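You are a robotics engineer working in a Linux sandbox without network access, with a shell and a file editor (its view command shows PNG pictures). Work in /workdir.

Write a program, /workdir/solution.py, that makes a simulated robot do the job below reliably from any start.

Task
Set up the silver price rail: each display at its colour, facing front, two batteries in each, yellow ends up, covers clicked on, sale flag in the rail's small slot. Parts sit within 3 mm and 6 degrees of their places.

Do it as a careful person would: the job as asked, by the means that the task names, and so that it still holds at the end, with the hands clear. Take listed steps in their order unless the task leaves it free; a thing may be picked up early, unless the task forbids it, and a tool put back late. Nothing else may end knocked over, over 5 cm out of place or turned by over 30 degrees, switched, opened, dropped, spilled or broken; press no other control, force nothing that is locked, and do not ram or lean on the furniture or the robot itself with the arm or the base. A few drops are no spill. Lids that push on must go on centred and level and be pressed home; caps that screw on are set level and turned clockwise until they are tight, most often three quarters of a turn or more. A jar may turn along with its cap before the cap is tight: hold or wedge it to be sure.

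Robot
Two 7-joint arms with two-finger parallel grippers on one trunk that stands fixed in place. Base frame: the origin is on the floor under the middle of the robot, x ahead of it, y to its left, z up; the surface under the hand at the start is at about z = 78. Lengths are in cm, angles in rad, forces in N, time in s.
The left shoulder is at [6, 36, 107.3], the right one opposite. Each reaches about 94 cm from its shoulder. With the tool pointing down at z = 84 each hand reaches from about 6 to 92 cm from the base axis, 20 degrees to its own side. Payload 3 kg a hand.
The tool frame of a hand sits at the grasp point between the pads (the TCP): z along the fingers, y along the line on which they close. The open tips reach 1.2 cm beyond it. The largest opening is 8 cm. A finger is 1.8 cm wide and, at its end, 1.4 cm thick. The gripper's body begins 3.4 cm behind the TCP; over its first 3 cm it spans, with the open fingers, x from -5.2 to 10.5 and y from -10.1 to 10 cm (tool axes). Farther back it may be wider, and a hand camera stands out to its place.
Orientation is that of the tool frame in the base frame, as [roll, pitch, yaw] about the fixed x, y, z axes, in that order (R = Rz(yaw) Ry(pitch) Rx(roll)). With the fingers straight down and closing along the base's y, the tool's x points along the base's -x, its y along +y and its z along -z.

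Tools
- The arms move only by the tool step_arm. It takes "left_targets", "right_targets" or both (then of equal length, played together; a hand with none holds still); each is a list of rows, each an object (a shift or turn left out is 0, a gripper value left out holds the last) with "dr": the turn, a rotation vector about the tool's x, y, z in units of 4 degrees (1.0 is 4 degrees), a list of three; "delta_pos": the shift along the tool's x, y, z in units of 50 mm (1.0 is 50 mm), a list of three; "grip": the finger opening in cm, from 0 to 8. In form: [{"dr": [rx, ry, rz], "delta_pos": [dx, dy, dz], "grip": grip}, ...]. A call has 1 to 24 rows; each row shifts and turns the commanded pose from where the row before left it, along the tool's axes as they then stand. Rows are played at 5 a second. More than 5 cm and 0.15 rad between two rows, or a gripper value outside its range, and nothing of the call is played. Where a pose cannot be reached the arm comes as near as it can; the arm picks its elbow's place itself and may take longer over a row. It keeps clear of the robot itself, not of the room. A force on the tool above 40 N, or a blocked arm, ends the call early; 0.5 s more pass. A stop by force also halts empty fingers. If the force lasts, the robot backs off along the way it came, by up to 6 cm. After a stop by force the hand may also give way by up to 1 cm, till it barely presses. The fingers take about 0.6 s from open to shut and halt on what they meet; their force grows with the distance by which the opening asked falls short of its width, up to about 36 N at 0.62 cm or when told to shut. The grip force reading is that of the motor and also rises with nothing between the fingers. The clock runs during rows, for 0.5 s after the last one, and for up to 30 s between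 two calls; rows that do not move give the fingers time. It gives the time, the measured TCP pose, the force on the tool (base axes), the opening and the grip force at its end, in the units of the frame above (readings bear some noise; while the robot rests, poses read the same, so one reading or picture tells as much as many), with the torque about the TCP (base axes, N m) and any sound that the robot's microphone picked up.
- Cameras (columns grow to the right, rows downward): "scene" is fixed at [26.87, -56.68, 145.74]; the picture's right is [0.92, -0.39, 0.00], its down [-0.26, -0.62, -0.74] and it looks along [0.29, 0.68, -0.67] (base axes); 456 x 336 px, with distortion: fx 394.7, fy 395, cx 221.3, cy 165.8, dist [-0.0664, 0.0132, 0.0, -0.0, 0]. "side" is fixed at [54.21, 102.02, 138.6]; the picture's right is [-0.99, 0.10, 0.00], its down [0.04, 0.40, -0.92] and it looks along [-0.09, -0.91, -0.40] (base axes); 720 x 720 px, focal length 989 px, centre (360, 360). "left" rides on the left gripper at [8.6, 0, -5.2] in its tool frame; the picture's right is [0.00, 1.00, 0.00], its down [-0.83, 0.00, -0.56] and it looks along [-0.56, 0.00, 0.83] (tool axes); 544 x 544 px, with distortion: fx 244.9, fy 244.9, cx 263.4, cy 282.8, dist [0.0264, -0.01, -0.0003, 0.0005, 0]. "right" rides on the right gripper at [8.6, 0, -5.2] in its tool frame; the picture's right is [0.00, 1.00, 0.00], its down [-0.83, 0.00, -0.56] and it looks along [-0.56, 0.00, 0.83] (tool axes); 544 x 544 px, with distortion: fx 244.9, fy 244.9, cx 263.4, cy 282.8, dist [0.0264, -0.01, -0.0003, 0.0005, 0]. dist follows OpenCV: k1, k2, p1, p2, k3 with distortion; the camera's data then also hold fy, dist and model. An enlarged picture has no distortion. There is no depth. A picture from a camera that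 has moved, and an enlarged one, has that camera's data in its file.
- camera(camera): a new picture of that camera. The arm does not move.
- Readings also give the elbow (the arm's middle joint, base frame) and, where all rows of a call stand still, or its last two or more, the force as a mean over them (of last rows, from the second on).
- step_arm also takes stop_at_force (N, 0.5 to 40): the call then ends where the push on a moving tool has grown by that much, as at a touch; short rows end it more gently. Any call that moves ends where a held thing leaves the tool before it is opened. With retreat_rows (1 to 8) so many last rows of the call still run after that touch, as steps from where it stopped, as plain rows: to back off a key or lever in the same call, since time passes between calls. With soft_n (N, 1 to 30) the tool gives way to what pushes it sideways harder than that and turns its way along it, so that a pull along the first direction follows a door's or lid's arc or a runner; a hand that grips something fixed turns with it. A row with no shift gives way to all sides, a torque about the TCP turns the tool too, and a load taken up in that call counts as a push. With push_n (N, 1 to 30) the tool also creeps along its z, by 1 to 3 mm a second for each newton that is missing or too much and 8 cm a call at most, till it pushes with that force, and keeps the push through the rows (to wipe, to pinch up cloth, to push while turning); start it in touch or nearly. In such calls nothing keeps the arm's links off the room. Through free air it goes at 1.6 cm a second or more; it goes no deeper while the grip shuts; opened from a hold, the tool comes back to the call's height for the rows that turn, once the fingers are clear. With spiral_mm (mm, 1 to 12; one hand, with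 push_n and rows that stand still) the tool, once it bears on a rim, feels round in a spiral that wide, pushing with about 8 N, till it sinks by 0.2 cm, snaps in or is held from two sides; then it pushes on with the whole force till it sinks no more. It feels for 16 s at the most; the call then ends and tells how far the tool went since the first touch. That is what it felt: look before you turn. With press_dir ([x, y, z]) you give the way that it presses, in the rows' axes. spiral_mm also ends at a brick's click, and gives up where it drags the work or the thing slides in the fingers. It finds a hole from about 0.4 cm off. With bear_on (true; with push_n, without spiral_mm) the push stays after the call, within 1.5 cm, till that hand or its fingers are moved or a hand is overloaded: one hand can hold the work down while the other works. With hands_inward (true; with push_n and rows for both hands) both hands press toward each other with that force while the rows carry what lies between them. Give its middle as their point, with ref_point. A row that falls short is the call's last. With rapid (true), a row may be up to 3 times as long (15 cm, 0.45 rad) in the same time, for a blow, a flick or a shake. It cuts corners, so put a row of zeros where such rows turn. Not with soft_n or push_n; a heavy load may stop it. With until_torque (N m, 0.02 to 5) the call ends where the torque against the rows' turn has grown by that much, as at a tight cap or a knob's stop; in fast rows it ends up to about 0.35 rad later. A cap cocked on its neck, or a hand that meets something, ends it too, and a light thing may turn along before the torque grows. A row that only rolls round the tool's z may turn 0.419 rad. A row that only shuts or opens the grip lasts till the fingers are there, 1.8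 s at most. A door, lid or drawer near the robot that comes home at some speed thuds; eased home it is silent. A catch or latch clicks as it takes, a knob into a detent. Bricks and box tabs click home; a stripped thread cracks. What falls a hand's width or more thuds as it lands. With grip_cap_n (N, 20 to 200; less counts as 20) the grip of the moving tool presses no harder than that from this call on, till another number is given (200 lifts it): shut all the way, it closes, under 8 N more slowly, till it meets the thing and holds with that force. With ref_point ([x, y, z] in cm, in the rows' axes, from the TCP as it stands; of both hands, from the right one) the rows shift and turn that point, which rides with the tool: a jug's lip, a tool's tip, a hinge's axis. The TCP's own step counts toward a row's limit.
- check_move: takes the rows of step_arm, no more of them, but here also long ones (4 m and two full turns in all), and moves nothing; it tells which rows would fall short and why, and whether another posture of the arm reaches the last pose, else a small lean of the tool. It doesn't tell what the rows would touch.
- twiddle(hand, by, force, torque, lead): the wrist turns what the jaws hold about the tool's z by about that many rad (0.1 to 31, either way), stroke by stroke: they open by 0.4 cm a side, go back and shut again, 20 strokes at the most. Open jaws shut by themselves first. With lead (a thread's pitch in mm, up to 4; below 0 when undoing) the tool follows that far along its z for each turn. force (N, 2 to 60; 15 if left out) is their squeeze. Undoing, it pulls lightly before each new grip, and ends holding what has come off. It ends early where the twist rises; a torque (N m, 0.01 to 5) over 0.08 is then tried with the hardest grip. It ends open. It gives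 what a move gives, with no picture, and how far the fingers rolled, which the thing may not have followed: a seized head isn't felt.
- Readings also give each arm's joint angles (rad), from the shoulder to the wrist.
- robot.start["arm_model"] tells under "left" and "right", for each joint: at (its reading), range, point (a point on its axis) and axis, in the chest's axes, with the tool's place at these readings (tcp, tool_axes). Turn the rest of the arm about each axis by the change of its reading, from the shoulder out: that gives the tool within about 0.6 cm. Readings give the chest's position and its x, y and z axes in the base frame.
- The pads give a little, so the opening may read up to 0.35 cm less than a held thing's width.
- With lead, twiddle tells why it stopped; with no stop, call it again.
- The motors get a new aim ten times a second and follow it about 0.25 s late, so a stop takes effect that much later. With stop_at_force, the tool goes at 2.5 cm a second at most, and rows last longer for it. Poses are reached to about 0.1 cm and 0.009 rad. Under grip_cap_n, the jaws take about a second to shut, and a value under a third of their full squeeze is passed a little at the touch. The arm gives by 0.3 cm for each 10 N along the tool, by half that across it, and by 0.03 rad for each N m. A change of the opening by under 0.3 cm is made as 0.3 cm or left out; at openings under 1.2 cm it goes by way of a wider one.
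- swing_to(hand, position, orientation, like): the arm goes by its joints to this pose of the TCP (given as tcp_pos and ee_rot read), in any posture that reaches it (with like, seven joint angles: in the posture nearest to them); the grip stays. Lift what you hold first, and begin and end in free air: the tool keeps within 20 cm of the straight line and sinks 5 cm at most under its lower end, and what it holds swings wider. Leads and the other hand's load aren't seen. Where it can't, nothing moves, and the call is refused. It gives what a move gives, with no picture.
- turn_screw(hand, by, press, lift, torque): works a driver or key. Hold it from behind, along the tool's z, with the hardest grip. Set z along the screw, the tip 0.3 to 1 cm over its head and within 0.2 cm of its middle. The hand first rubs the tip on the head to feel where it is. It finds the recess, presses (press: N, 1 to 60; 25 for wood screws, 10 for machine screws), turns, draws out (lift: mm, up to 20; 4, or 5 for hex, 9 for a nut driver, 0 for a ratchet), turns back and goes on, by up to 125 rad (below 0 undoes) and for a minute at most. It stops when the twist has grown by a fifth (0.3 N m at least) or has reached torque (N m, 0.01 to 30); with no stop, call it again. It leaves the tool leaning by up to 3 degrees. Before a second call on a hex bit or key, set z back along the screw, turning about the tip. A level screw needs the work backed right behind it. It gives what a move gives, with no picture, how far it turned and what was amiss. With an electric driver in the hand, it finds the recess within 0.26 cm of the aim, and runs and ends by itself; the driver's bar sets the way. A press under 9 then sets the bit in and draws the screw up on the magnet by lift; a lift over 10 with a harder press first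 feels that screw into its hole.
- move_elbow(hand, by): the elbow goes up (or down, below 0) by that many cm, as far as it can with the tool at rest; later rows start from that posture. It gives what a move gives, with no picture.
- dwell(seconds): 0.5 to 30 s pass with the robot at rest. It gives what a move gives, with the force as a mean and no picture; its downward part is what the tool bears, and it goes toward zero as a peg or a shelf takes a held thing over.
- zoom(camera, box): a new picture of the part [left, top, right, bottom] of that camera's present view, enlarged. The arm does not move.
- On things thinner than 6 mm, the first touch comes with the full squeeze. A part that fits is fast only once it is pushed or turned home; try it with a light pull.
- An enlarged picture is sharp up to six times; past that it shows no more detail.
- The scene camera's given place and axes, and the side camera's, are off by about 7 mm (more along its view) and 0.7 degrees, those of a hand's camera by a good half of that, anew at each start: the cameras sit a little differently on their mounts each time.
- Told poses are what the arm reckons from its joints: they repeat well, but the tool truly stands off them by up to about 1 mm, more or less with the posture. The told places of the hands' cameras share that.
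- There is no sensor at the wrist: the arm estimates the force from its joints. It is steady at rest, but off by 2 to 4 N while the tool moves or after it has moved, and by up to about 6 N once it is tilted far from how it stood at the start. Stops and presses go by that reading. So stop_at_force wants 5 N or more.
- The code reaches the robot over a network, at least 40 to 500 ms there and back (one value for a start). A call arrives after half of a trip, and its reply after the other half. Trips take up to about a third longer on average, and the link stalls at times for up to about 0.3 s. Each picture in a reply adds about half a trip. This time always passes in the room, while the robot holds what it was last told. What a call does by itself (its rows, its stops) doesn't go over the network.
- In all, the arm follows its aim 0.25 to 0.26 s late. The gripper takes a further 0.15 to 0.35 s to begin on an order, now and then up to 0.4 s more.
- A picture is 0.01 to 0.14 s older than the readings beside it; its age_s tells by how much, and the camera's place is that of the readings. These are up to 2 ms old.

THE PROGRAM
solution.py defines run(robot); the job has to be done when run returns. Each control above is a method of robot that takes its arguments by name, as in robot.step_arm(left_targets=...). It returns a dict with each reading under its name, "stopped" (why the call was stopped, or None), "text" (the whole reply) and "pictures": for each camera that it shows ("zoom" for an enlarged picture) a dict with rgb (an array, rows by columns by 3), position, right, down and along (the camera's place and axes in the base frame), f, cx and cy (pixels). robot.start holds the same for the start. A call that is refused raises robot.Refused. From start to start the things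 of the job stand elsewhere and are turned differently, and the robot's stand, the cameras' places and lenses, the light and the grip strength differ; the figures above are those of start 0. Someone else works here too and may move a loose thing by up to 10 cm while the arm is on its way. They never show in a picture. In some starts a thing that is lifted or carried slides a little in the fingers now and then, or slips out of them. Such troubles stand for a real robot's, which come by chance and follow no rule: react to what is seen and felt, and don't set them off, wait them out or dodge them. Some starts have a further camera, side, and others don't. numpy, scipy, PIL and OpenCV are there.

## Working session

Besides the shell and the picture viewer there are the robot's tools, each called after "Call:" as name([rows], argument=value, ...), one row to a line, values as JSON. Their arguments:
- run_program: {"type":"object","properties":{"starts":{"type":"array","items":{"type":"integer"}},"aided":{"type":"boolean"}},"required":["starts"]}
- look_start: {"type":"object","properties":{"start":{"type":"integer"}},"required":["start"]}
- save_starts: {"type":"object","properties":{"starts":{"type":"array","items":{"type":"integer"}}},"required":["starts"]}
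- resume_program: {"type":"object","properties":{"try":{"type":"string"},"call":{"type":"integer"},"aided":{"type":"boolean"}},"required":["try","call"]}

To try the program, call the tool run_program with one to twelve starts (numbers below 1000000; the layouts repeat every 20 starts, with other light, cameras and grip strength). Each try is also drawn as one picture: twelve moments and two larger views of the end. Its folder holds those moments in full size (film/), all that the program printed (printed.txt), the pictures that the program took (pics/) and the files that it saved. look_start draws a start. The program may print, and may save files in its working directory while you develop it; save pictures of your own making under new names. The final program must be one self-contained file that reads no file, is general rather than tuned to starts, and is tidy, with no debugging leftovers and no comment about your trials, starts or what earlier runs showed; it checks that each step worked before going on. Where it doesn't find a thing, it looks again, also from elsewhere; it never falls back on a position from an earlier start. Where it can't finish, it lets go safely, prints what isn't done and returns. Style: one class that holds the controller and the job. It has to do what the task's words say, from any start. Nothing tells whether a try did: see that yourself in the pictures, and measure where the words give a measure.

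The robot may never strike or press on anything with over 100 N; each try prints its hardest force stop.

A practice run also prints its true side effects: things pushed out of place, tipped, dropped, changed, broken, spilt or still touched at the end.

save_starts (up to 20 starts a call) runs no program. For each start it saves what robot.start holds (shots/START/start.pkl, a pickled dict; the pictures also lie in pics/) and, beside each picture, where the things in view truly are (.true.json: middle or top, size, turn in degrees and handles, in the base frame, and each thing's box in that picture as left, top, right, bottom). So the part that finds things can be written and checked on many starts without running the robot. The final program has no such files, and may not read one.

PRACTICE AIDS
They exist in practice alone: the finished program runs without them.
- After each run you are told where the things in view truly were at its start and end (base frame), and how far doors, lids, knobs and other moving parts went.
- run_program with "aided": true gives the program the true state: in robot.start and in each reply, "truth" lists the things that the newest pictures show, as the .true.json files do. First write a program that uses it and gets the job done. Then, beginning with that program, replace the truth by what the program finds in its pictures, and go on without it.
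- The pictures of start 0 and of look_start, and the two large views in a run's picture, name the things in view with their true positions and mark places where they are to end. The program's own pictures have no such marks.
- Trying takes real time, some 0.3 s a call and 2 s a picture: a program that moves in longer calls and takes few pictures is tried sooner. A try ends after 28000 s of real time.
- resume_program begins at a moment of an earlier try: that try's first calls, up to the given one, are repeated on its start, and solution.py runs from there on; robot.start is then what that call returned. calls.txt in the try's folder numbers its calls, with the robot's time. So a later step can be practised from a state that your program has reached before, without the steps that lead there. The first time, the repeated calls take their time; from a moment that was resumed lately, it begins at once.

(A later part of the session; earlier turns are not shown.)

Call:
run_program(starts=[130,131,132,133,134,135,136,137,140,141,142,143], aided=false)

```text
start 130: the program ran to its end; ended at 500 s after 306 calls; force stops 0; side effects: none; picture: runs/049_start130/film.png
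truly, at the start (base frame, cm): price display middle [48.5, 19.1, 82.0], turned -90.0 degrees; battery middle [48.0, -1.0, 81.9], turned -90.0 degrees; battery middle [48.0, -5.5, 81.9], turned -90.0 degrees; price display middle [48.5, 7.7, 82.0], turned -90.0 degrees; battery middle [48.0, -10.0, 81.9], turned -90.0 degrees; battery middle [43.0, -1.0, 81.9], turned -90.0 degrees; price display middle [48.5, 30.5, 82.0], turned -90.0 degrees; battery middle [43.0, -5.5, 81.9], turned -90.0 degrees; battery middle [43.0, -10.0, 81.9], turned -90.0 degrees; sale flag middle [56.8, -8.5, 83.6], turned -90.0 degrees; battery cover middle [42.5, 19.1, 80.4], turned -90.0 degrees; battery cover middle [42.5, 7.7, 80.4], turned -90.0 degrees; battery cover middle [41.4, 31.8, 80.4], turned 88.0 degrees; delivery note middle [69.4, -5.0, 78.0], turned -95.0 degrees; crumpled paper middle [68.1, 9.4, 79.6]; parts board middle [50.3, 11.5, 79.6], turned -90.0 degrees
truly, at the end (base frame, cm): price display middle [57.5, 28.5, 84.4], turned -90.0 degrees; battery middle [57.5, 26.5, 86.6], turned -90.0 degrees; battery middle [57.4, 16.5, 86.6], turned -45.0 degrees; price display middle [57.5, 18.5, 84.4], turned -90.0 degrees; battery middle [57.5, 6.5, 86.6], turned -51.0 degrees; battery middle [57.5, 30.5, 86.6], turned -46.0 degrees; price display middle [57.5, 8.5, 84.4], turned -90.0 degrees; battery middle [57.5, 20.5, 86.6], turned -46.0 degrees; battery middle [57.5, 10.5, 86.6], turned -46.0 degrees; sale flag middle [57.5, 1.0, 85.8], turned -90.0 degrees; battery cover middle [57.5, 18.5, 88.2], turned -90.0 degrees; battery cover middle [57.5, 8.5, 88.2], turned -90.0 degrees; battery cover middle [57.5, 28.5, 88.2], turned 90.0 degrees
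truly, parts that move: right bench drawer slides from 0 (shut) to 380 (open) mm: 0 at the start, 0 to 0 on the way, 0 at the end
dL1; dL1; dL1; bL1; bL1; bL1; bL1; bL1; bL1; cL1; cL1; cL1; sL1; The price rail is set up.
real 1304 cpu 87 pics 106

start 131: the program ran to its end; ended at 491 s after 305 calls; force stops 0; side effects: none; picture: runs/049_start131/film.png
truly, at the start (base frame, cm): price display middle [43.5, 14.1, 82.0], turned -90.0 degrees; battery middle [43.0, -6.0, 81.9], turned -90.0 degrees; battery middle [43.0, -10.5, 81.9], turned -90.0 degrees; price display middle [43.5, 2.7, 82.0], turned -90.0 degrees; battery middle [43.0, -15.0, 81.9], turned -90.0 degrees; battery middle [38.0, -6.0, 81.9], turned -90.0 degrees; price display middle [43.5, 25.5, 82.0], turned -90.0 degrees; battery middle [38.0, -10.5, 81.9], turned -90.0 degrees; battery middle [38.0, -15.0, 81.9], turned -90.0 degrees; sale flag middle [51.8, -13.5, 83.6], turned -90.0 degrees; battery cover middle [37.5, 14.1, 80.4], turned -90.0 degrees; battery cover middle [37.5, 2.7, 80.4], turned -90.0 degrees; battery cover middle [37.5, 25.5, 80.4], turned -90.0 degrees; spray bottle trigger middle [79.8, 12.1, 100.5], turned to -0.0 degrees (shut 0.0, open 20.0); sample cup middle [69.0, 25.5, 80.9], turned -90.0 degrees; delivery note middle [64.4, -10.0, 78.0], turned -95.0 degrees
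truly, at the end (base frame, cm): price display middle [52.5, 23.5, 84.4], turned -90.0 degrees; battery middle [52.4, 21.5, 86.6], turned -94.0 degrees; battery middle [52.5, 11.5, 86.6], turned -51.0 degrees; price display middle [52.5, 13.5, 84.4], turned -90.0 degrees; battery middle [52.4, 1.6, 86.6], turned -44.0 degrees; battery middle [52.5, 25.5, 86.6], turned -47.0 degrees; price display middle [52.4, 3.5, 84.4], turned -90.0 degrees; battery middle [52.5, 15.5, 86.6], turned -46.0 degrees; battery middle [52.4, 5.5, 86.6], turned -46.0 degrees; sale flag middle [52.6, -4.0, 85.8], turned -90.0 degrees; battery cover middle [52.5, 13.5, 88.2], turned -90.0 degrees; battery cover middle [52.4, 3.5, 88.2], turned -90.0 degrees; battery cover middle [52.5, 23.5, 88.2], turned -90.0 degrees
truly, parts that move: spray bottle trigger turns from 0 (shut) to 20 (open) degrees: -0 at the start, -0 to -0 on the way, -0 at the end; right bench drawer slides from 0 (shut) to 380 (open) mm: 0 at the start, 0 to 0 on the way, 0 at the end
dR1; dL1; dL1; bL1; bL1; bL1 slid 1.9 nofit bat M94 0.62; bL1; bL1; bL1; cL1; cL1; cL1; sL1; The price rail is set up.
real 1295 cpu 89 pics 105

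start 132: the program ran to its end; ended at 626 s after 337 calls; force stops 0; side effects: none; picture: runs/049_start132/film.png
truly, at the start (base frame, cm): price display middle [48.5, 9.1, 82.0], turned -90.0 degrees; battery middle [48.0, -11.0, 81.9], turned -90.0 degrees; battery middle [48.0, -15.5, 81.9], turned -90.0 degrees; price display middle [48.5, -2.3, 82.0], turned -90.0 degrees; battery middle [48.0, -20.0, 81.9], turned -90.0 degrees; battery middle [43.0, -11.0, 81.9], turned -90.0 degrees; price display middle [48.5, 20.5, 82.0], turned -90.0 degrees; battery middle [43.0, -15.5, 81.9], turned -90.0 degrees; battery middle [43.0, -20.0, 81.9], turned -90.0 degrees; sale flag middle [56.8, -18.5, 83.6], turned -90.0 degrees; battery cover middle [41.1, 8.3, 80.4], turned 115.0 degrees; battery cover middle [42.5, -2.3, 80.4], turned -90.0 degrees; battery cover middle [42.5, 20.5, 80.4], turned -90.0 degrees; delivery note middle [69.4, -15.0, 78.0], turned -95.0 degrees; crumpled paper middle [68.1, -0.5, 79.6]; ink pad middle [83.4, -16.0, 78.8], turned 0.0 degrees
truly, at the end (base frame, cm): price display middle [57.5, 18.5, 84.4], turned -90.0 degrees; battery middle [57.4, 16.5, 86.6], turned -43.0 degrees; battery middle [57.5, 6.5, 86.6], turned -46.0 degrees; price display middle [57.5, 8.5, 84.4], turned -90.0 degrees; battery middle [57.5, -3.6, 86.6], turned -87.0 degrees; battery middle [57.5, 20.5, 86.6], turned -44.0 degrees; price display middle [57.5, -1.5, 84.4], turned -90.0 degrees; battery middle [57.4, 10.4, 86.6], turned -45.0 degrees; battery middle [57.5, 0.5, 86.6], turned -150.0 degrees; sale flag middle [57.5, -9.0, 85.8], turned -90.0 degrees; battery cover middle [57.5, 8.5, 88.2], turned 90.0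 degrees; battery cover middle [57.5, -1.5, 88.2], turned -90.0 degrees; battery cover middle [57.5, 18.5, 88.2], turned -90.0 degrees
truly, parts that move: spray bottle trigger turns from 0 (shut) to 20 (open) degrees: -0 at the start, -0 to -0 on the way, -0 at the end; right bench drawer slides from 0 (shut) to 380 (open) mm: 0 at the start, 0 to 0 on the way, 0 at the end
dR1; dR1; dR1; bR1; bR0 not yet SLIP@117 z92.78 refind battery@118 True [ 43.02 -20.16  81.96] up1.00 eNone; bR1; bR1; bR1; bR1; bL1; cL1; cL1; cL1; sR1; The price rail is set up.
real 1546 cpu 105 pics 119

start 133: the program ran to its end; ended at 630 s after 313 calls; force stops 0; side effects: none; picture: runs/049_start133/film.png
truly, at the start (base frame, cm): price display middle [43.5, 14.1, 82.0], turned -90.0 degrees; battery middle [43.0, -6.0, 81.9], turned -90.0 degrees; battery middle [43.0, -10.5, 81.9], turned -90.0 degrees; price display middle [43.5, 2.7, 82.0], turned -90.0 degrees; battery middle [43.0, -15.0, 81.9], turned -90.0 degrees; battery middle [38.0, -6.0, 81.9], turned -90.0 degrees; price display middle [43.5, 25.5, 82.0], turned -90.0 degrees; battery middle [38.0, -10.5, 81.9], turned -90.0 degrees; battery middle [38.0, -15.0, 81.9], turned -90.0 degrees; sale flag middle [51.8, -13.5, 83.6], turned -90.0 degrees; battery cover middle [37.5, 14.1, 80.4], turned -90.0 degrees; battery cover middle [37.5, 2.7, 80.4], turned -90.0 degrees; battery cover middle [36.1, 27.3, 80.4], turned -176.0 degrees; spray bottle trigger middle [79.8, 12.0, 100.5], turned to -0.0 degrees (shut 0.0, open 20.0); delivery note middle [64.4, -10.0, 78.0], turned -95.0 degrees; crumpled paper middle [63.1, 4.4, 79.6]
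truly, at the end (base frame, cm): price display middle [52.6, 23.4, 84.4], turned -90.0 degrees; battery middle [52.5, 21.5, 86.6], turned -93.0 degrees; battery middle [52.5, 11.5, 86.6], turned -45.0 degrees; price display middle [52.5, 13.5, 84.4], turned -90.0 degrees; battery middle [52.5, 1.4, 86.6], turned -46.0 degrees; battery middle [52.5, 25.4, 86.6], turned -46.0 degrees; price display middle [52.5, 3.4, 84.4], turned -90.0 degrees; battery middle [52.5, 15.5, 86.6], turned -45.0 degrees; battery middle [52.5, 5.4, 86.6], turned -45.0 degrees; sale flag middle [52.5, -4.0, 85.8], turned -90.0 degrees; battery cover middle [52.5, 13.5, 88.2], turned -90.0 degrees; battery cover middle [52.5, 3.4, 88.2], turned -90.0 degrees; battery cover middle [52.6, 23.4, 88.2], turned 90.0 degrees
truly, parts that move: spray bottle trigger turns from 0 (shut) to 20 (open) degrees: -0 at the start, -0 to -0 on the way, -0 at the end; right bench drawer slides from 0 (shut) to 380 (open) mm: 0 at the start, 0 to 0 on the way, 0 at the end
dR1; dL1; dL1; bL1; bL1; bL1; bL1; bL1; bL1; cL1; cL1; cL1; sL1; The price rail is set up.
real 1584 cpu 90 pics 108

start 134: the program ran to its end; ended at 642 s after 379 calls; force stops 0; side effects: none; picture: runs/049_start134/film.png
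truly, at the start (base frame, cm): price display middle [63.5, 9.1, 82.0], turned -90.0 degrees; battery middle [63.0, -11.0, 81.9], turned -90.0 degrees; battery middle [63.0, -15.5, 81.9], turned -90.0 degrees; price display middle [63.5, -2.3, 82.0], turned -90.0 degrees; battery middle [63.0, -20.0, 81.9], turned -90.0 degrees; battery middle [58.0, -11.0, 81.9], turned -90.0 degrees; price display middle [63.5, 20.5, 82.0], turned -90.0 degrees; battery middle [58.0, -15.5, 81.9], turned -90.0 degrees; battery middle [58.0, -20.0, 81.9], turned -90.0 degrees; sale flag middle [71.8, -18.5, 83.6], turned -90.0 degrees; battery cover middle [55.6, 7.8, 80.4], turned -55.0 degrees; battery cover middle [57.5, -2.3, 80.4], turned -90.0 degrees; battery cover middle [57.5, 20.5, 80.4], turned -90.0 degrees; parts board middle [65.3, 1.5, 79.6], turned -90.0 degrees; price rail middle [72.5, 6.0, 80.9], turned -90.0 degrees; crumpled paper middle [83.1, -0.6, 79.6]
truly, at the end (base frame, cm): price display middle [72.5, 18.5, 84.4], turned -90.0 degrees; battery middle [72.5, 16.5, 86.6], turned -90.0 degrees; battery middle [72.5, 6.5, 86.6], turned -34.0 degrees; price display middle [72.5, 8.5, 84.4], turned -90.0 degrees; battery middle [72.5, -3.6, 86.6], turned -90.0 degrees; battery middle [72.5, 20.4, 86.6], turned -45.0 degrees; price display middle [72.5, -1.6, 84.4], turned -90.0 degrees; battery middle [72.5, 10.5, 86.6], turned -45.0 degrees; battery middle [72.5, 0.5, 86.6], turned -89.0 degrees; sale flag middle [72.5, -9.0, 85.8], turned -90.0 degrees; battery cover middle [72.5, 8.5, 88.2], turned -90.0 degrees; battery cover middle [72.5, -1.6, 88.2], turned -90.0 degrees; battery cover middle [72.5, 18.5, 88.2], turned -90.0 degrees
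truly, parts that move: right bench drawer slides from 0 (shut) to 380 (open) mm: 0 at the start, 0 to 0 on the way, 0 at the end
dL1; dL1; dL1; bR1; bR1; bR0 not yet SLIP@135 z89.03 refind battery@136 True [ 62.82 -15.46  81.86] up1.00 eNone; bL1; bL1; bL1; bL1; cL1; cL1; cL0 not yet SLIP@298 z92.15 heard thud@298 refind cover@299 True [58.18 20.54 80.3 ] up1.00 eNone; cL0 not yet nofit cov M163 0.45 nograsp@315 refind cover@316 True [56.81 15.01 80.28] up1.00 eNone; cL1; sR1 swing_to@357; The price rail is set up.
real 1594 cpu 128 pics 132

start 135: the program ran to its end; ended at 563 s after 319 calls; force stops 0; side effects: none; picture: runs/049_start135/film.png
truly, at the start (base frame, cm): price display middle [58.5, 9.1, 82.0], turned -90.0 degrees; battery middle [58.0, -11.0, 81.9], turned -90.0 degrees; battery middle [58.0, -15.5, 81.9], turned -90.0 degrees; price display middle [58.5, -2.3, 82.0], turned -90.0 degrees; battery middle [58.0, -20.0, 81.9], turned -90.0 degrees; battery middle [53.0, -11.0, 81.9], turned -90.0 degrees; price display middle [58.5, 20.5, 82.0], turned -90.0 degrees; battery middle [53.0, -15.5, 81.9], turned -90.0 degrees; battery middle [53.0, -20.0, 81.9], turned -90.0 degrees; sale flag middle [66.8, -18.5, 83.6], turned -90.0 degrees; battery cover middle [52.5, 9.1, 80.4], turned -90.0 degrees; battery cover middle [52.5, -2.3, 80.4], turned -90.0 degrees; battery cover middle [52.5, 20.5, 80.4], turned -90.0 degrees; price rail middle [67.5, 6.0, 80.9], turned -90.0 degrees; parts board middle [60.3, 1.5, 79.6], turned -90.0 degrees; delivery note middle [79.4, -15.0, 78.0], turned -95.0 degrees
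truly, at the end (base frame, cm): price display middle [67.5, 18.4, 84.4], turned -90.0 degrees; battery middle [67.5, 16.4, 86.6], turned -90.0 degrees; battery middle [67.5, 6.5, 86.6], turned -93.0 degrees; price display middle [67.5, 8.5, 84.4], turned -90.0 degrees; battery middle [67.6, -3.6, 86.6], turned -90.0 degrees; battery middle [67.5, 20.4, 86.6], turned -60.0 degrees; price display middle [67.5, -1.6, 84.4], turned -90.0 degrees; battery middle [67.6, 10.5, 86.6], turned -45.0 degrees; battery middle [67.5, 0.4, 86.6], turned -90.0 degrees; sale flag middle [67.5, -9.0, 85.8], turned -90.0 degrees; battery cover middle [67.5, 8.5, 88.2], turned -90.0 degrees; battery cover middle [67.5, -1.6, 88.2], turned -90.0 degrees; battery cover middle [67.5, 18.4, 88.2], turned -90.0 degrees
truly, parts that move: right bench drawer slides from 0 (shut) to 380 (open) mm: 0 at the start, 0 to 0 on the way, 0 at the end
dL1; dL1; dL1; bR1; bR1; bR1; bL1; bL1; bL1 slid 1.1 nofit bat M134 0.62; cL1; cL1; cL1; sR1; The price rail is set up.
real 1488 cpu 90 pics 108

start 136: the program ran to its end; ended at 561 s after 311 calls; force stops 0; side effects: none; picture: runs/049_start136/film.png
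truly, at the start (base frame, cm): price display middle [58.5, 14.1, 82.0], turned -90.0 degrees; battery middle [58.0, -6.0, 81.9], turned -90.0 degrees; battery middle [58.0, -10.5, 81.9], turned -90.0 degrees; price display middle [58.5, 2.7, 82.0], turned -90.0 degrees; battery middle [58.0, -15.0, 81.9], turned -90.0 degrees; battery middle [53.0, -6.0, 81.9], turned -90.0 degrees; price display middle [58.5, 25.5, 82.0], turned -90.0 degrees; battery middle [53.0, -10.5, 81.9], turned -90.0 degrees; battery middle [53.0, -15.0, 81.9], turned -90.0 degrees; sale flag middle [66.8, -13.5, 83.6], turned -90.0 degrees; battery cover middle [52.5, 14.1, 80.4], turned -90.0 degrees; battery cover middle [52.5, 2.7, 80.4], turned -90.0 degrees; battery cover middle [52.5, 25.5, 80.4], turned -90.0 degrees; parts board middle [60.3, 6.5, 79.6], turned -90.0 degrees; delivery note middle [79.4, -10.0, 78.0], turned -95.0 degrees; price rail middle [67.5, 11.0, 80.9], turned -90.0 degrees
truly, at the end (base frame, cm): price display middle [67.5, 23.5, 84.4], turned -90.0 degrees; battery middle [67.5, 21.5, 86.6], turned -89.0 degrees; battery middle [67.5, 11.4, 86.6], turned -47.0 degrees; price display middle [67.5, 13.4, 84.4], turned -90.0 degrees; battery middle [67.5, 1.4, 86.6], turned -45.0 degrees; battery middle [67.6, 25.5, 86.6], turned -45.0 degrees; price display middle [67.5, 3.4, 84.4], turned -90.0 degrees; battery middle [67.5, 15.4, 86.6], turned -45.0 degrees; battery middle [67.4, 5.5, 86.6], turned -45.0 degrees; sale flag middle [67.5, -4.0, 85.8], turned -90.0 degrees; battery cover middle [67.5, 13.4, 88.2], turned -90.0 degrees; battery cover middle [67.5, 3.4, 88.2], turned -90.0 degrees; battery cover middle [67.5, 23.5, 88.2], turned -90.0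 degrees
truly, parts that move: right bench drawer slides from 0 (shut) to 380 (open) mm: 0 at the start, 0 to 0 on the way, 0 at the end
dL1; dL1; dL1; bL1; bL1; bL1; bL1; bL1; bL1; cL1; cL1; cL1; sR1; The price rail is set up.
real 1408 cpu 93 pics 108

start 137: the program ran to its end; ended at 510 s after 308 calls; force stops 0; side effects: none; picture: runs/049_start137/film.png
truly, at the start (base frame, cm): price display middle [48.5, 14.1, 82.0], turned -90.0 degrees; battery middle [48.0, -6.0, 81.9], turned -90.0 degrees; battery middle [48.0, -10.5, 81.9], turned -90.0 degrees; price display middle [48.5, 2.7, 82.0], turned -90.0 degrees; battery middle [48.0, -15.0, 81.9], turned -90.0 degrees; battery middle [43.0, -6.0, 81.9], turned -90.0 degrees; price display middle [48.5, 25.5, 82.0], turned -90.0 degrees; battery middle [43.0, -10.5, 81.9], turned -90.0 degrees; battery middle [43.0, -15.0, 81.9], turned -90.0 degrees; sale flag middle [56.8, -13.5, 83.6], turned -90.0 degrees; battery cover middle [42.5, 14.1, 80.4], turned -90.0 degrees; battery cover middle [42.5, 2.7, 80.4], turned -90.0 degrees; battery cover middle [42.5, 25.5, 80.4], turned -90.0 degrees; delivery note middle [69.4, -10.0, 78.0], turned -95.0 degrees; crumpled paper middle [68.1, 4.4, 79.6]; spray bottle trigger middle [84.8, 12.0, 100.5], turned to -0.0 degrees (shut 0.0, open 20.0)
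truly, at the end (base frame, cm): price display middle [57.5, 23.5, 84.4], turned -90.0 degrees; battery middle [57.5, 21.5, 86.6], turned -90.0 degrees; battery middle [57.5, 11.5, 86.6], turned -45.0 degrees; price display middle [57.5, 13.5, 84.4], turned -90.0 degrees; battery middle [57.4, 1.6, 86.6], turned -89.0 degrees; battery middle [57.6, 25.5, 86.6], turned -45.0 degrees; price display middle [57.5, 3.5, 84.4], turned -90.0 degrees; battery middle [57.5, 15.5, 86.6], turned -45.0 degrees; battery middle [57.5, 5.6, 86.6], turned -46.0 degrees; sale flag middle [57.5, -4.0, 85.8], turned -90.0 degrees; battery cover middle [57.5, 13.5, 88.2], turned -90.0 degrees; battery cover middle [57.5, 3.5, 88.2], turned -90.0 degrees; battery cover middle [57.5, 23.5, 88.2], turned -90.0 degrees
truly, parts that move: spray bottle trigger turns from 0 (shut) to 20 (open) degrees: -0 at the start, -0 to -0 on the way, -0 at the end
dR1; dL1; dL1; bL1; bL1; bL1; bL1; bL1; bL1; cL1; cL1; cL1; sL1; The price rail is set up.
real 1330 cpu 92 pics 108

start 140: the program ran to its end; ended at 665 s after 360 calls; force stops 0; side effects: none; picture: runs/049_start140/film.png
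truly, at the start (base frame, cm): price display middle [53.5, 4.1, 82.0], turned -90.0 degrees; battery middle [53.0, -16.0, 81.9], turned -90.0 degrees; battery middle [53.0, -20.5, 81.9], turned -90.0 degrees; price display middle [53.5, -7.3, 82.0], turned -90.0 degrees; battery middle [53.0, -25.0, 81.9], turned -90.0 degrees; battery middle [48.0, -16.0, 81.9], turned -90.0 degrees; price display middle [53.5, 15.5, 82.0], turned -90.0 degrees; battery middle [48.0, -20.5, 81.9], turned -90.0 degrees; battery middle [48.0, -25.0, 81.9], turned -90.0 degrees; sale flag middle [61.8, -23.5, 83.6], turned -90.0 degrees; battery cover middle [47.5, 4.1, 80.4], turned -90.0 degrees; battery cover middle [46.1, -10.5, 80.4], turned 142.0 degrees; battery cover middle [47.5, 15.5, 80.4], turned -90.0 degrees; delivery note middle [74.4, -20.0, 78.0], turned -95.0 degrees; parts board middle [55.2, -3.5, 79.6], turned -90.0 degrees; sample cup middle [79.0, 15.5, 80.9], turned -90.0 degrees
truly, at the end (base frame, cm): price display middle [62.5, 13.5, 84.4], turned -90.0 degrees; battery middle [62.5, 11.5, 86.6], turned -34.0 degrees; battery middle [62.5, 1.5, 86.6], turned -91.0 degrees; price display middle [62.5, 3.5, 84.4], turned -90.0 degrees; battery middle [62.5, -8.5, 86.6], turned -90.0 degrees; battery middle [62.5, 15.5, 86.6], turned -46.0 degrees; price display middle [62.5, -6.5, 84.4], turned -90.0 degrees; battery middle [62.5, 5.5, 86.6], turned -90.0 degrees; battery middle [62.5, -4.5, 86.6], turned -90.0 degrees; sale flag middle [62.5, -14.0, 85.8], turned -90.0 degrees; battery cover middle [62.5, 3.5, 88.2], turned -90.0 degrees; battery cover middle [62.5, -6.5, 88.2], turned 90.0 degrees; battery cover middle [62.5, 13.5, 88.2], turned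 -90.0 degrees
truly, parts that move: right bench drawer slides from 0 (shut) to 380 (open) mm: 0 at the start, 0 to 0 on the way, 0 at the end
dR1; dR1; dR0 not yet SLIP@77 z90.43 refind display@78 True [53.41 -7.34 81.95] up1.00 eNone; dR1 slid 0.6; bR1; bR1; bR1; bR1; bR0 not yet SLIP@202 z93.87 heard thud@202 refind battery@203 True [55.43 -5.72 81.57] up1.00 eNone; bR1; bL1; cL1; cL1; cL1; sR1 swing_to@338; The price rail is set up.
real 1627 cpu 119 pics 127

start 141: the program ran to its end; ended at 474 s after 313 calls; force stops 0; side effects: none; picture: runs/049_start141/film.png
truly, at the start (base frame, cm): price display middle [53.5, 19.1, 82.0], turned -90.0 degrees; battery middle [53.0, -1.0, 81.9], turned -90.0 degrees; battery middle [53.0, -5.5, 81.9], turned -90.0 degrees; price display middle [53.5, 7.7, 82.0], turned -90.0 degrees; battery middle [53.0, -10.0, 81.9], turned -90.0 degrees; battery middle [48.0, -1.0, 81.9], turned -90.0 degrees; price display middle [53.5, 30.5, 82.0], turned -90.0 degrees; battery middle [48.0, -5.5, 81.9], turned -90.0 degrees; battery middle [48.0, -10.0, 81.9], turned -90.0 degrees; sale flag middle [61.8, -8.5, 83.6], turned -90.0 degrees; battery cover middle [47.5, 19.1, 80.4], turned -90.0 degrees; battery cover middle [47.5, 7.7, 80.4], turned -90.0 degrees; battery cover middle [46.0, 33.1, 80.4], turned 112.0 degrees; parts board middle [55.3, 11.5, 79.6], turned -90.0 degrees; price rail middle [62.5, 16.0, 80.9], turned -90.0 degrees; delivery note middle [74.4, -5.0, 78.0], turned -95.0 degrees
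truly, at the end (base frame, cm): price display middle [62.5, 28.4, 84.4], turned -90.0 degrees; battery middle [62.5, 26.3, 86.6], turned -90.0 degrees; battery middle [62.5, 16.4, 86.6], turned -45.0 degrees; price display middle [62.5, 18.4, 84.4], turned -90.0 degrees; battery middle [62.4, 6.4, 86.6], turned -45.0 degrees; battery middle [62.5, 30.3, 86.6], turned -45.0 degrees; price display middle [62.4, 8.4, 84.4], turned -90.0 degrees; battery middle [62.5, 20.4, 86.6], turned -45.0 degrees; battery middle [62.4, 10.4, 86.6], turned -45.0 degrees; sale flag middle [62.4, 0.9, 85.8], turned -90.0 degrees; battery cover middle [62.5, 18.4, 88.2], turned -90.0 degrees; battery cover middle [62.4, 8.4, 88.2], turned -90.0 degrees; battery cover middle [62.5, 28.4, 88.2], turned 90.0 degrees
truly, parts that move: right bench drawer slides from 0 (shut) to 380 (open) mm: 0 at the start, 0 to 0 on the way, 0 at the end
dL1; dL1; dL1; bL1; bL1; bL1; bL1; bL1; bL1; cL1; cL1; cL1; sL1; The price rail is set up.
real 1283 cpu 94 pics 111

start 142: the program ran to its end; ended at 741 s after 393 calls; force stops 0; side effects: none; picture: runs/049_start142/film.png
truly, at the start (base frame, cm): price display middle [43.5, 9.1, 82.0], turned -90.0 degrees; battery middle [43.0, -11.0, 81.9], turned -90.0 degrees; battery middle [43.0, -15.5, 81.9], turned -90.0 degrees; price display middle [43.5, -2.3, 82.0], turned -90.0 degrees; battery middle [43.0, -20.0, 81.9], turned -90.0 degrees; battery middle [38.0, -11.0, 81.9], turned -90.0 degrees; price display middle [43.5, 20.5, 82.0], turned -90.0 degrees; battery middle [38.0, -15.5, 81.9], turned -90.0 degrees; battery middle [38.0, -20.0, 81.9], turned -90.0 degrees; sale flag middle [51.8, -18.5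, 83.6], turned -90.0 degrees; battery cover middle [35.8, 8.6, 80.4], turned -117.0 degrees; battery cover middle [37.5, -2.3, 80.4], turned -90.0 degrees; battery cover middle [37.8, 21.4, 80.4], turned -105.0 degrees; delivery note middle [64.4, -15.0, 78.0], turned -95.0 degrees; spray bottle trigger middle [79.8, 7.0, 100.5], turned to -0.0 degrees (shut 0.0, open 20.0); parts board middle [45.3, 1.5, 79.6], turned -90.0 degrees
truly, at the end (base frame, cm): price display middle [52.6, 18.4, 84.4], turned -90.0 degrees; battery middle [52.5, 16.4, 86.6], turned 1.0 degrees; battery middle [52.5, 6.5, 86.6], turned -46.0 degrees; price display middle [52.5, 8.5, 84.4], turned -90.0 degrees; battery middle [52.5, -3.5, 86.6], turned -90.0 degrees; battery middle [52.6, 20.4, 86.6], turned -45.0 degrees; price display middle [52.5, -1.6, 84.4], turned -90.0 degrees; battery middle [52.5, 10.5, 86.6], turned -45.0 degrees; battery middle [52.5, 0.4, 86.6], turned -44.0 degrees; sale flag middle [52.5, -9.0, 85.8], turned -90.0 degrees; battery cover middle [52.5, 8.5, 88.2], turned -90.0 degrees; battery cover middle [52.5, -1.6, 88.2], turned -90.0 degrees; battery cover middle [52.6, 18.4, 88.2], turned -90.0 degrees
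truly, parts that move: spray bottle trigger turns from 0 (shut) to 20 (open) degrees: -0 at the start, -0 to -0 on the way, -0 at the end; right bench drawer slides from 0 (shut) to 380 (open) mm: 0 at the start, 0 to 0 on the way, 0 at the end
dL0 not yet SLIP@31 z88.75 refind display@32 True [43.61 20.49 81.87] up1.00 eNone; dL1; dL1; dL1 slid 1.9; bL1; bL1; bL1; bL1; bL1 slid 1.1; bL1; cL1; cL0 not yet SLIP@264 z92.11 heard thud@264 refind cover@265 True [42.76  8.68 80.25] up0.91 eNone; cL1; cL0 not yet NOPLAN shove@302 [45.46  4.55]>[39.07  5.64] l z[ 0.  0. -1.] refind cover@310 True [40.54  9.78 80.27] up1.00 eNone; cL1; sL0 not yet SLIP@356 z97.66 refind sale flag@359 True [ 52.4  -18.62  83.53] up1.00 eNone; sL1; The price rail is set up.
real 1768 cpu 136 pics 137

start 143: the program ran to its end; ended at 576 s after 324 calls; force stops 0; side effects: none; picture: runs/049_start143/film.png
truly, at the start (base frame, cm): price display middle [48.5, 4.1, 82.0], turned -90.0 degrees; battery middle [48.0, -16.0, 81.9], turned -90.0 degrees; battery middle [48.0, -20.5, 81.9], turned -90.0 degrees; price display middle [48.5, -7.3, 82.0], turned -90.0 degrees; battery middle [48.0, -25.0, 81.9], turned -90.0 degrees; battery middle [43.0, -16.0, 81.9], turned -90.0 degrees; price display middle [48.5, 15.5, 82.0], turned -90.0 degrees; battery middle [43.0, -20.5, 81.9], turned -90.0 degrees; battery middle [43.0, -25.0, 81.9], turned -90.0 degrees; sale flag middle [56.8, -23.5, 83.6], turned -90.0 degrees; battery cover middle [44.1, 1.8, 80.4], turned 104.0 degrees; battery cover middle [44.2, -9.9, 80.4], turned 87.0 degrees; battery cover middle [42.5, 15.5, 80.4], turned -90.0 degrees; sample cup middle [74.0, 15.5, 80.9], turned -90.0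 degrees; tester cap middle [90.0, 15.5, 93.3], turned -90.0 degrees; sample cup middle [81.5, 15.5, 80.9], turned -90.0 degrees
truly, at the end (base frame, cm): price display middle [57.5, 13.4, 84.4], turned -90.0 degrees; battery middle [57.5, 11.5, 86.6], turned -44.0 degrees; battery middle [57.5, 1.5, 86.6], turned -91.0 degrees; price display middle [57.5, 3.5, 84.4], turned -90.0 degrees; battery middle [57.5, -8.5, 86.6], turned -94.0 degrees; battery middle [57.5, 15.4, 86.6], turned -45.0 degrees; price display middle [57.5, -6.5, 84.4], turned -90.0 degrees; battery middle [57.4, 5.5, 86.6], turned -45.0 degrees; battery middle [57.5, -4.5, 86.6], turned -90.0 degrees; sale flag middle [57.5, -14.0, 85.8], turned -90.0 degrees; battery cover middle [57.5, 3.5, 88.2], turned 90.0 degrees; battery cover middle [57.5, -6.5, 88.2], turned 90.0 degrees; battery cover middle [57.5, 13.4, 88.2], turned -90.0 degrees
truly, parts that move: right bench drawer slides from 0 (shut) to 380 (open) mm: 0 at the start, 0 to 0 on the way, 0 at the end
dR1; dR1; dR1; bR1; bR1; bR1; bR1; bR1; bR1; cR1; cR4; cR1; sR1; The price rail is set up.
real 1490 cpu 96 pics 115
```

```bash
cd /workdir/dev; for d in ../runs/049_*; do echo $(basename $d) snaps $(grep -c " snap" $d/log.txt) maxF $(grep -oE "F \[[^]]*\]" $d/log.txt | tr -d 'F[],' | awk '{f=sqrt($1*$1+$2*$2+$3*$3); if(f>m)m=f} END{print m}'); done; grep -n -A75 "FIT cover" ../runs/049_start143/log.txt | sed -n '42,130p' | cut -c1-150
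```

```text
049_start130 snaps 3 maxF 23.145
049_start131 snaps 3 maxF 21.4788
049_start132 snaps 3 maxF 22.3307
049_start133 snaps 3 maxF 27.7714
049_start134 snaps 3 maxF 23.7741
049_start135 snaps 3 maxF 25.7142
049_start136 snaps 3 maxF 27.3141
049_start137 snaps 3 maxF 26.3744
049_start140 snaps 3 maxF 23.1573
049_start141 snaps 3 maxF 15.4071
049_start142 snaps 3 maxF 26.898
049_start143 snaps 3 maxF 23.3981
324-  step 243 r 5 [57.33, 3.21, 92.13] F [-0.8, 1.1, 1.7] w 2.12 q [-0.2  0.8  1.   1.8 -0.8  1.1 -0.5]  
325-   M144 cover HELD [244] r 0.91 moved [ 0.    0.   -0.    0.04 -0.02  0.03] err None [-0.22 -0.04  0.95]
326-   M145 display  [240, 244] r 0.69 moved [ 0.01  0.03 -0.03  0.12  0.18  0.12] err None 
327-  step 245 r 5 [57.44, 3.22, 91.19] F [0.4, -0.7, 1.6] w 2.14 q [-0.2  0.8  1.   1.8 -0.8  1.1 -0.5]  
328-   M146 cover HELD [246] r 0.91 moved [ 0.    0.   -0.   -0.   -0.01  0.01] err None [-0.22 -0.04  0.95]
329-   M147 display  [240, 246] r 0.67 moved [ 0.    0.02 -0.01  0.26  0.    0.06] err None 
330-  step 247 r 8 [57.49, 3.21, 89.66] F [0.0, -0.5, 0.8] w 2.14 q [-0.2  0.8  1.   1.8 -0.8  1.  -0.5] ght hand): the force on the tool changed by a
331-   M148 cover HELD [248] r 0.89 moved [-0.01 -0.    0.   -0.04 -0.2  -0.04] err None [-0.23 -0.04  0.95]
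332-  step 249 r 1 [57.45, 3.23, 91.11] F [0.2, -0.8, -1.0] w 2.14 q [-0.2  0.8  1.   1.8 -0.8  1.1 -0.5]  
333-  step 250 r 1 [57.39, 3.21, 91.15] F [0.9, 0.1, 0.4] w 2.14 q [-0.2  0.8  1.   1.8 -0.8  1.  -0.5]  
334-   M149 cover HELD [251] r 0.91 moved [ 0.01  0.01 -0.   -0.04  0.08  0.04] err None [-0.22 -0.03  0.95]
335-   M150 display  [240, 251] r 0.65 moved [-0.   -0.02  0.02 -0.19 -0.1  -0.12] err None 
336-  step 252 r 2 [57.54, 3.23, 91.14] F [-0.4, -1.6, 0.6] w 2.14 q [-0.2  0.8  1.   1.8 -0.8  1.1 -0.5]  
337-   M151 cover HELD [253] r 0.90 moved [ 0.02 -0.   -0.02  0.14  0.06  0.  ] err None [-0.21 -0.04  0.93]
338-   M152 display  [240, 253] r 0.67 moved [ 0.   -0.    0.    0.03 -0.01  0.01] err None 
339-  step 254 r 1 [57.43, 3.3, 91.17] F [-0.2, -0.4, -0.4] w 2.14 q [-0.2  0.8  1.   1.8 -0.8  1.  -0.5]  
340-   M153 cover HELD [255] r 0.91 moved [-0.02 -0.    0.02 -0.01 -0.08  0.01] err None [-0.23 -0.04  0.95]
341-   M154 display  [240, 255] r 0.66 moved [ 0.    0.02 -0.01  0.1   0.09  0.09] err None 
342-  step 256 r 8 [57.44, 3.3, 89.61] F [0.3, 0.2, 1.9] w 2.12 q [-0.2  0.8  1.   1.8 -0.8  1.  -0.5] ght hand): the force on the tool changed by as 
343-   M155 cover HELD [257] r 0.90 moved [-0.   -0.    0.   -0.03 -0.19 -0.04] err None [-0.23 -0.04  0.95]
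344-  step 258 r 2 [57.47, 3.25, 91.19] F [-0.7, -0.4, -0.6] w 2.12 q [-0.2  0.8  1.   1.8 -0.8  1.  -0.5]  
345-  step 259 r 2 [57.45, 3.17, 91.16] F [-0.1, 0.3, -0.1] w 2.12 q [-0.2  0.8  1.   1.8 -0.8  1.1 -0.5]  
346-   M156 cover HELD [260] r 0.91 moved [ 0.01  0.   -0.01 -0.02  0.1   0.04] err None [-0.22 -0.03  0.94]
347-   M157 display  [240, 260] r 0.67 moved [-0.   -0.01  0.01 -0.02 -0.1  -0.06] err None 
348-  step 261 r 8 [57.4, 3.17, 89.68] F [-1.9, -0.6, 2.3] w 2.12 q [-0.2  0.8  1.   1.8 -0.8  1.  -0.5] ght hand): the force on the tool changed by a
349-   M158 cover HELD [262] r 0.91 moved [-0.   -0.   -0.    0.22 -0.11  0.01] err None [-0.22 -0.03  0.94]
350-  step 263 r 1 [57.4, 3.11, 91.12] F [-1.2, 0.1, -0.4] w 2.12 q [-0.2  0.8  1.   1.8 -0.8  1.  -0.5]  
351-  step 264 r 2 [57.39, 3.29, 91.17] F [-1.3, -0.1, 0.1] w 2.12 q [-0.2  0.8  1.   1.8 -0.8  1.1 -0.5]  
352-   M159 cover HELD [265] r 0.90 moved [-0.    0.    0.   -0.23 -0.   -0.  ] err None [-0.22 -0.03  0.94]
353-   M160 display  [240, 265] r 0.67 moved [ 0.    0.   -0.   -0.04  0.04  0.01] err None 
354-  step 266 r 8 [57.44, 3.38, 89.14] F [0.2, -0.5, 4.8] w 2.12 q [-0.2  0.8  0.9  1.8 -0.8  1.  -0.5]  
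355-   M161 cover HELD [267] r 0.90 moved [ 0.06 -0.01 -0.04  0.14  0.26 -0.21] err None [-0.16 -0.04  0.9 ]
356-  step 268 r 3 [57.45, 3.38, 89.07] F [0.0, -0.5, 12.2] w 2.12 q [-0.2  0.8  0.9  1.8 -0.8  1.  -0.5]  
357-  step 269 r 2 [57.45, 3.38, 88.98] F [-0.7, -2.6, 16.0] w 2.12 q [-0.2  0.8  0.9  1.8 -0.8  1.  -0.5]  snap
358-  step 270 r 1 [57.41, 3.39, 89.02] F [3.0, 2.2, -1.1] w 2.12 q [-0.2  0.8  0.9  1.8 -0.8  1.  -0.5]  
359-  step 271 r 1 [57.39, 3.29, 89.11] F [-0.1, -0.5, 0.3] w 3.13 q [-0.1  0.8  0.9  1.8 -0.8  1.  -0.5]  
360-  step 272 r 1 [57.4, 3.37, 91.61] F [-1.0, -0.3, 0.2] w 3.13 q [-0.2  0.8  1.   1.8 -0.7  1.  -0.5]  
361-   M162 cover  [273] r 0.93 moved [ 0.02  0.01 -0.09  0.85  0.15  0.32] err None 
362-FIT END True 4 []
363:FIT cover [42.55 15.43 80.36] call 273 r passes 0 at [0.  0.  0.8] way [ 0.  0. -1.] cl [1. 0. 0.] c 0.0
364-  step 274 r 5 [42.57, 15.5, 91.67] F [-0.3, -0.4, -0.1] w 4.21 q [ 0.1  0.7  1.   1.8 -0.7  1.  -0.2]  
365-   M163 cover  [275] r 0.92 moved [-0.11  0.   -0.06  0.98  0.68  0.29] err None 
366-  step 276 r 3 [42.5, 15.53, 83.13] F [-0.5, -0.8, 0.3] w 4.21 q [ 0.2  0.9  0.9  1.8 -0.9  0.9 -0.1]  
367-   M164 cover  [277] r 0.91 moved [ 0.02  0.03  0.04 -0.4   0.22  0.11] err None 
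368-  step 278 r 8 [42.49, 15.44, 81.14] F [0.5, -0.5, 1.0] w 4.21 q [ 0.2  0.9  0.8  1.8 -0.9  0.9 -0.1]  
369-  step 279 r 1 [42.49, 15.43, 81.14] F [0.7, -0.8, 1.1] w 2.12 q [ 0.2  0.9  0.8  1.8 -0.9  0.9 -0.1]  
370-  step 280 r 8 [42.54, 15.44, 92.22] F [-1.0, -1.9, 0.0] w 2.12 q [ 0.1  0.7  1.   1.8 -0.7  1.  -0.2]  
371-  step 281 r 9 [54.43, 13.44, 92.19] F [-0.9, 0.9, 0.3] w 2.12 q [ 0.1  0.8  0.9  1.6 -0.7  1.1 -0.4]  
372-   M165 cover HELD [282] r 0.87 moved [-0.11 -0.05  0.08  0.06 -0.57  0.1 ] err None [-0.16 -0.03  0.89]
373-   M166 display  [282] r 0.74 moved [-0.05 -0.07  0.07 -0.47  0.35 -0.17] err None 
374-  step 283 r 3 [57.43, 13.28, 92.68] F [-1.0, -0.9, 0.7] w 2.12 q [ 0.1  0.9  0.9  1.4 -0.7  1.2 -0.4]  
375-  step 284 r 1 [57.53, 13.28, 92.64] F [-1.6, -0.4, 0.4] w 2.12 q [ 0.1  0.9  0.9  1.4 -0.7  1.2 -0.4]  
376-  step 285 r 5 [57.51, 13.19, 92.05] F [-0.9, -0.7, 2.0] w 2.12 q [ 0.1  0.9  0.9  1.4 -0.8  1.2 -0.4]  
377-   M167 cover HELD [286] r 0.90 moved [ 0.01  0.   -0.    0.12  0.06  0.04] err None [-0.15 -0.03  0.88]
378-   M168 display  [282, 286] r 0.70 moved [ 0.    0.02 -0.03  0.09  0.18  0.12] err None 
379-  step 287 r 5 [57.44, 13.25, 91.1] F [-0.6, -0.7, 2.2] w 2.12 q [ 0.1  0.9  0.9  1.4 -0.8  1.2 -0.4]  
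380-   M169 cover HELD [288] r 0.91 moved [-0.   -0.    0.01  0.01 -0.08  0.02] err None [-0.16 -0.03  0.89]
381-   M170 display  [282, 288] r 0.66 moved [-0.    0.    0.01  0.02 -0.07 -0.02] err None 
382-  step 289 r 1 [57.55, 13.24, 91.09] F [-0.3, -1.0, 1.3] w 2.12 q [ 0.1  0.9  0.9  1.4 -0.8  1.2 -0.4]  
383-   M171 cover HELD [290] r 0.91 moved [-0.   -0.    0.   -0.    0.   -0.01] err None [-0.16 -0.03  0.9 ]
384-   M172 display  [282, 290] r 0.67 moved [ 0.01  0.02 -0.03  0.16  0.13  0.1 ] err None 
385-  step 291 r 1 [57.45, 13.36, 91.09] F [-0.1, -0.5, 0.6] w 2.12 q [ 0.1  0.9  0.9  1.4 -0.8  1.2 -0.4]  
386-   M173 cover HELD [292] r 0.91 moved [ 0.    0.   -0.01  0.01  0.   -0.  ] err None [-0.16 -0.03  0.89]
387-   M174 display  [282, 292] r 0.69 moved [-0.   -0.02  0.02 -0.24 -0.11 -0.14] err None 
388-  step 293 r 8 [57.45, 13.38, 89.08] F [0.1, 2.3, 4.8] w 2.12 q [ 0.1  1.   0.9  1.4 -0.8  1.1 -0.4]  
389-   M175 cover HELD [294] r 0.91 moved [ 0.11 -0.01 -0.06 -0.08  0.39 -0.21] err None [-0.05 -0.04  0.83]
390-  step 295 r 3 [57.53, 13.39, 89.04] F [-1.6, -1.1, 12.5] w 2.12 q [ 0.1  1.   0.9  1.4 -0.8  1.1 -0.4]  
391-  step 296 r 2 [57.52, 13.4, 89.02] F [-1.1, -0.7, 17.5] w 2.12 q [ 0.1  1.   0.9  1.4 -0.8  1.1 -0.4]  
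392-  step 297 r 2 [57.53, 13.4, 89.01] F [-1.4, -1.3, 21.1] w 2.12 q [ 0.1  1.   0.9  1.4 -0.8  1.1 -0.4]  
393-  step 298 r 2 [57.52, 13.44, 88.91] F [-4.3, -3.7, 22.7] w 2.12 q [ 0.1  1.   0.9  1.4 -0.8  1.1 -0.4]  snap
394-  step 299 r 1 [57.5, 13.43, 88.93] F [0.7, 2.4, 2.5] w 2.12 q [ 0.1  1.   0.9  1.4 -0.8  1.1 -0.4]  
395-  step 300 r 1 [57.42, 13.28, 88.78] F [0.3, -0.8, 1.8] w 3.13 q [ 0.1  1.   0.9  1.4 -0.8  1.1 -0.4]  
396-  step 301 r 1 [57.47, 13.35, 91.65] F [-1.0, -0.8, -0.8] w 3.13 q [ 0.1  0.9  0.9  1.4 -0.8  1.2 -0.4]  
397-   M176 cover  [302] r 0.93 moved [-0.03  0.02 -0.08  0.83  0.2   0.33] err None 
398-FIT END True 1 []
399-FIT sale flag [ 56.81 -23.51  83.58] call 302 r passes 0 at [0.   0.   4.92] way [ 0.  0. -1.] cl [0. 1. 0.] c 0.0
400-  step 303 r 14 [56.68, -23.52, 91.75] F [-0.6, 0.7, 0.4] w 7.18 q [-0.6  0.2  0.9  2.3 -0.3  0.7  0.4]  
401-   M177 sale flag  [304] r 0.88 moved [-0.17 -0.08 -0.06 -0.09 -2.89 -0.07] err None 
402-  step 305 r 1 [56.21, -23.43, 90.68] F [-0.1, -1.3, 1.9] w 7.18 q [-0.6  0.3  0.9  2.3 -0.3  0.7  0.5]  
403-   M178 sale flag  [306] r 0.88 moved [ 0.01 -0.02  0.02  0.03 -0.15  0.16] err None 
404-  step 307 r 8 [56.22, -23.58, 88.46] F [0.1, -1.2, 1.5] w 7.18 q [-0.6  0.3  0.8  2.3 -0.4  0.6  0.5]  
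405-  step 308 r 1 [56.27, -23.59, 88.51] F [0.0, -0.5, 1.9] w 5.13 q [-0.6  0.3  0.8  2.3 -0.4  0.6  0.5]  
406-  step 309 r 9 [56.22, -23.61, 100.65] F [-0.3, -0.7, 0.3] w 5.13 q [-0.7 -0.   1.   2.3  0.   0.9  0.2]  
407-  step 310 r 5 [58.24, -16.92, 100.63] F [0.1, -1.9, -0.6] w 5.13 q [-0.6  0.2  1.   2.1 -0.2  1.   0.5]  
408-   M179 sale flag HELD [311] r 0.87 moved [ 0.02  0.02  0.01 -0.3   0.72  0.13] err None [-0.35  0.01  4.98]
409-   M180 rail  [311] r 0.74 moved [ 0.08 -0.01  0.01 -0.01 -0.01 -0.12] err None 
410-  step 312 r 3 [57.84, -13.9, 100.75] F [-0.4, -0.8, 0.5] w 5.13 q [-0.6  0.3  1.   2.  -0.2  1.   0.6]  
411-  step 313 r 5 [57.5, -14.02, 94.62] F [-1.1, -1.1, 0.6] w 5.13 q [-0.5  0.4  0.9  2.1 -0.3  0.9  0.6]  
412-  step 314 r 5 [57.51, -14.0, 94.1] F [-1.0, -0.2, 1.2] w 5.13 q [-0.5  0.4  0.9  2.1 -0.3  0.9  0.6]  
```

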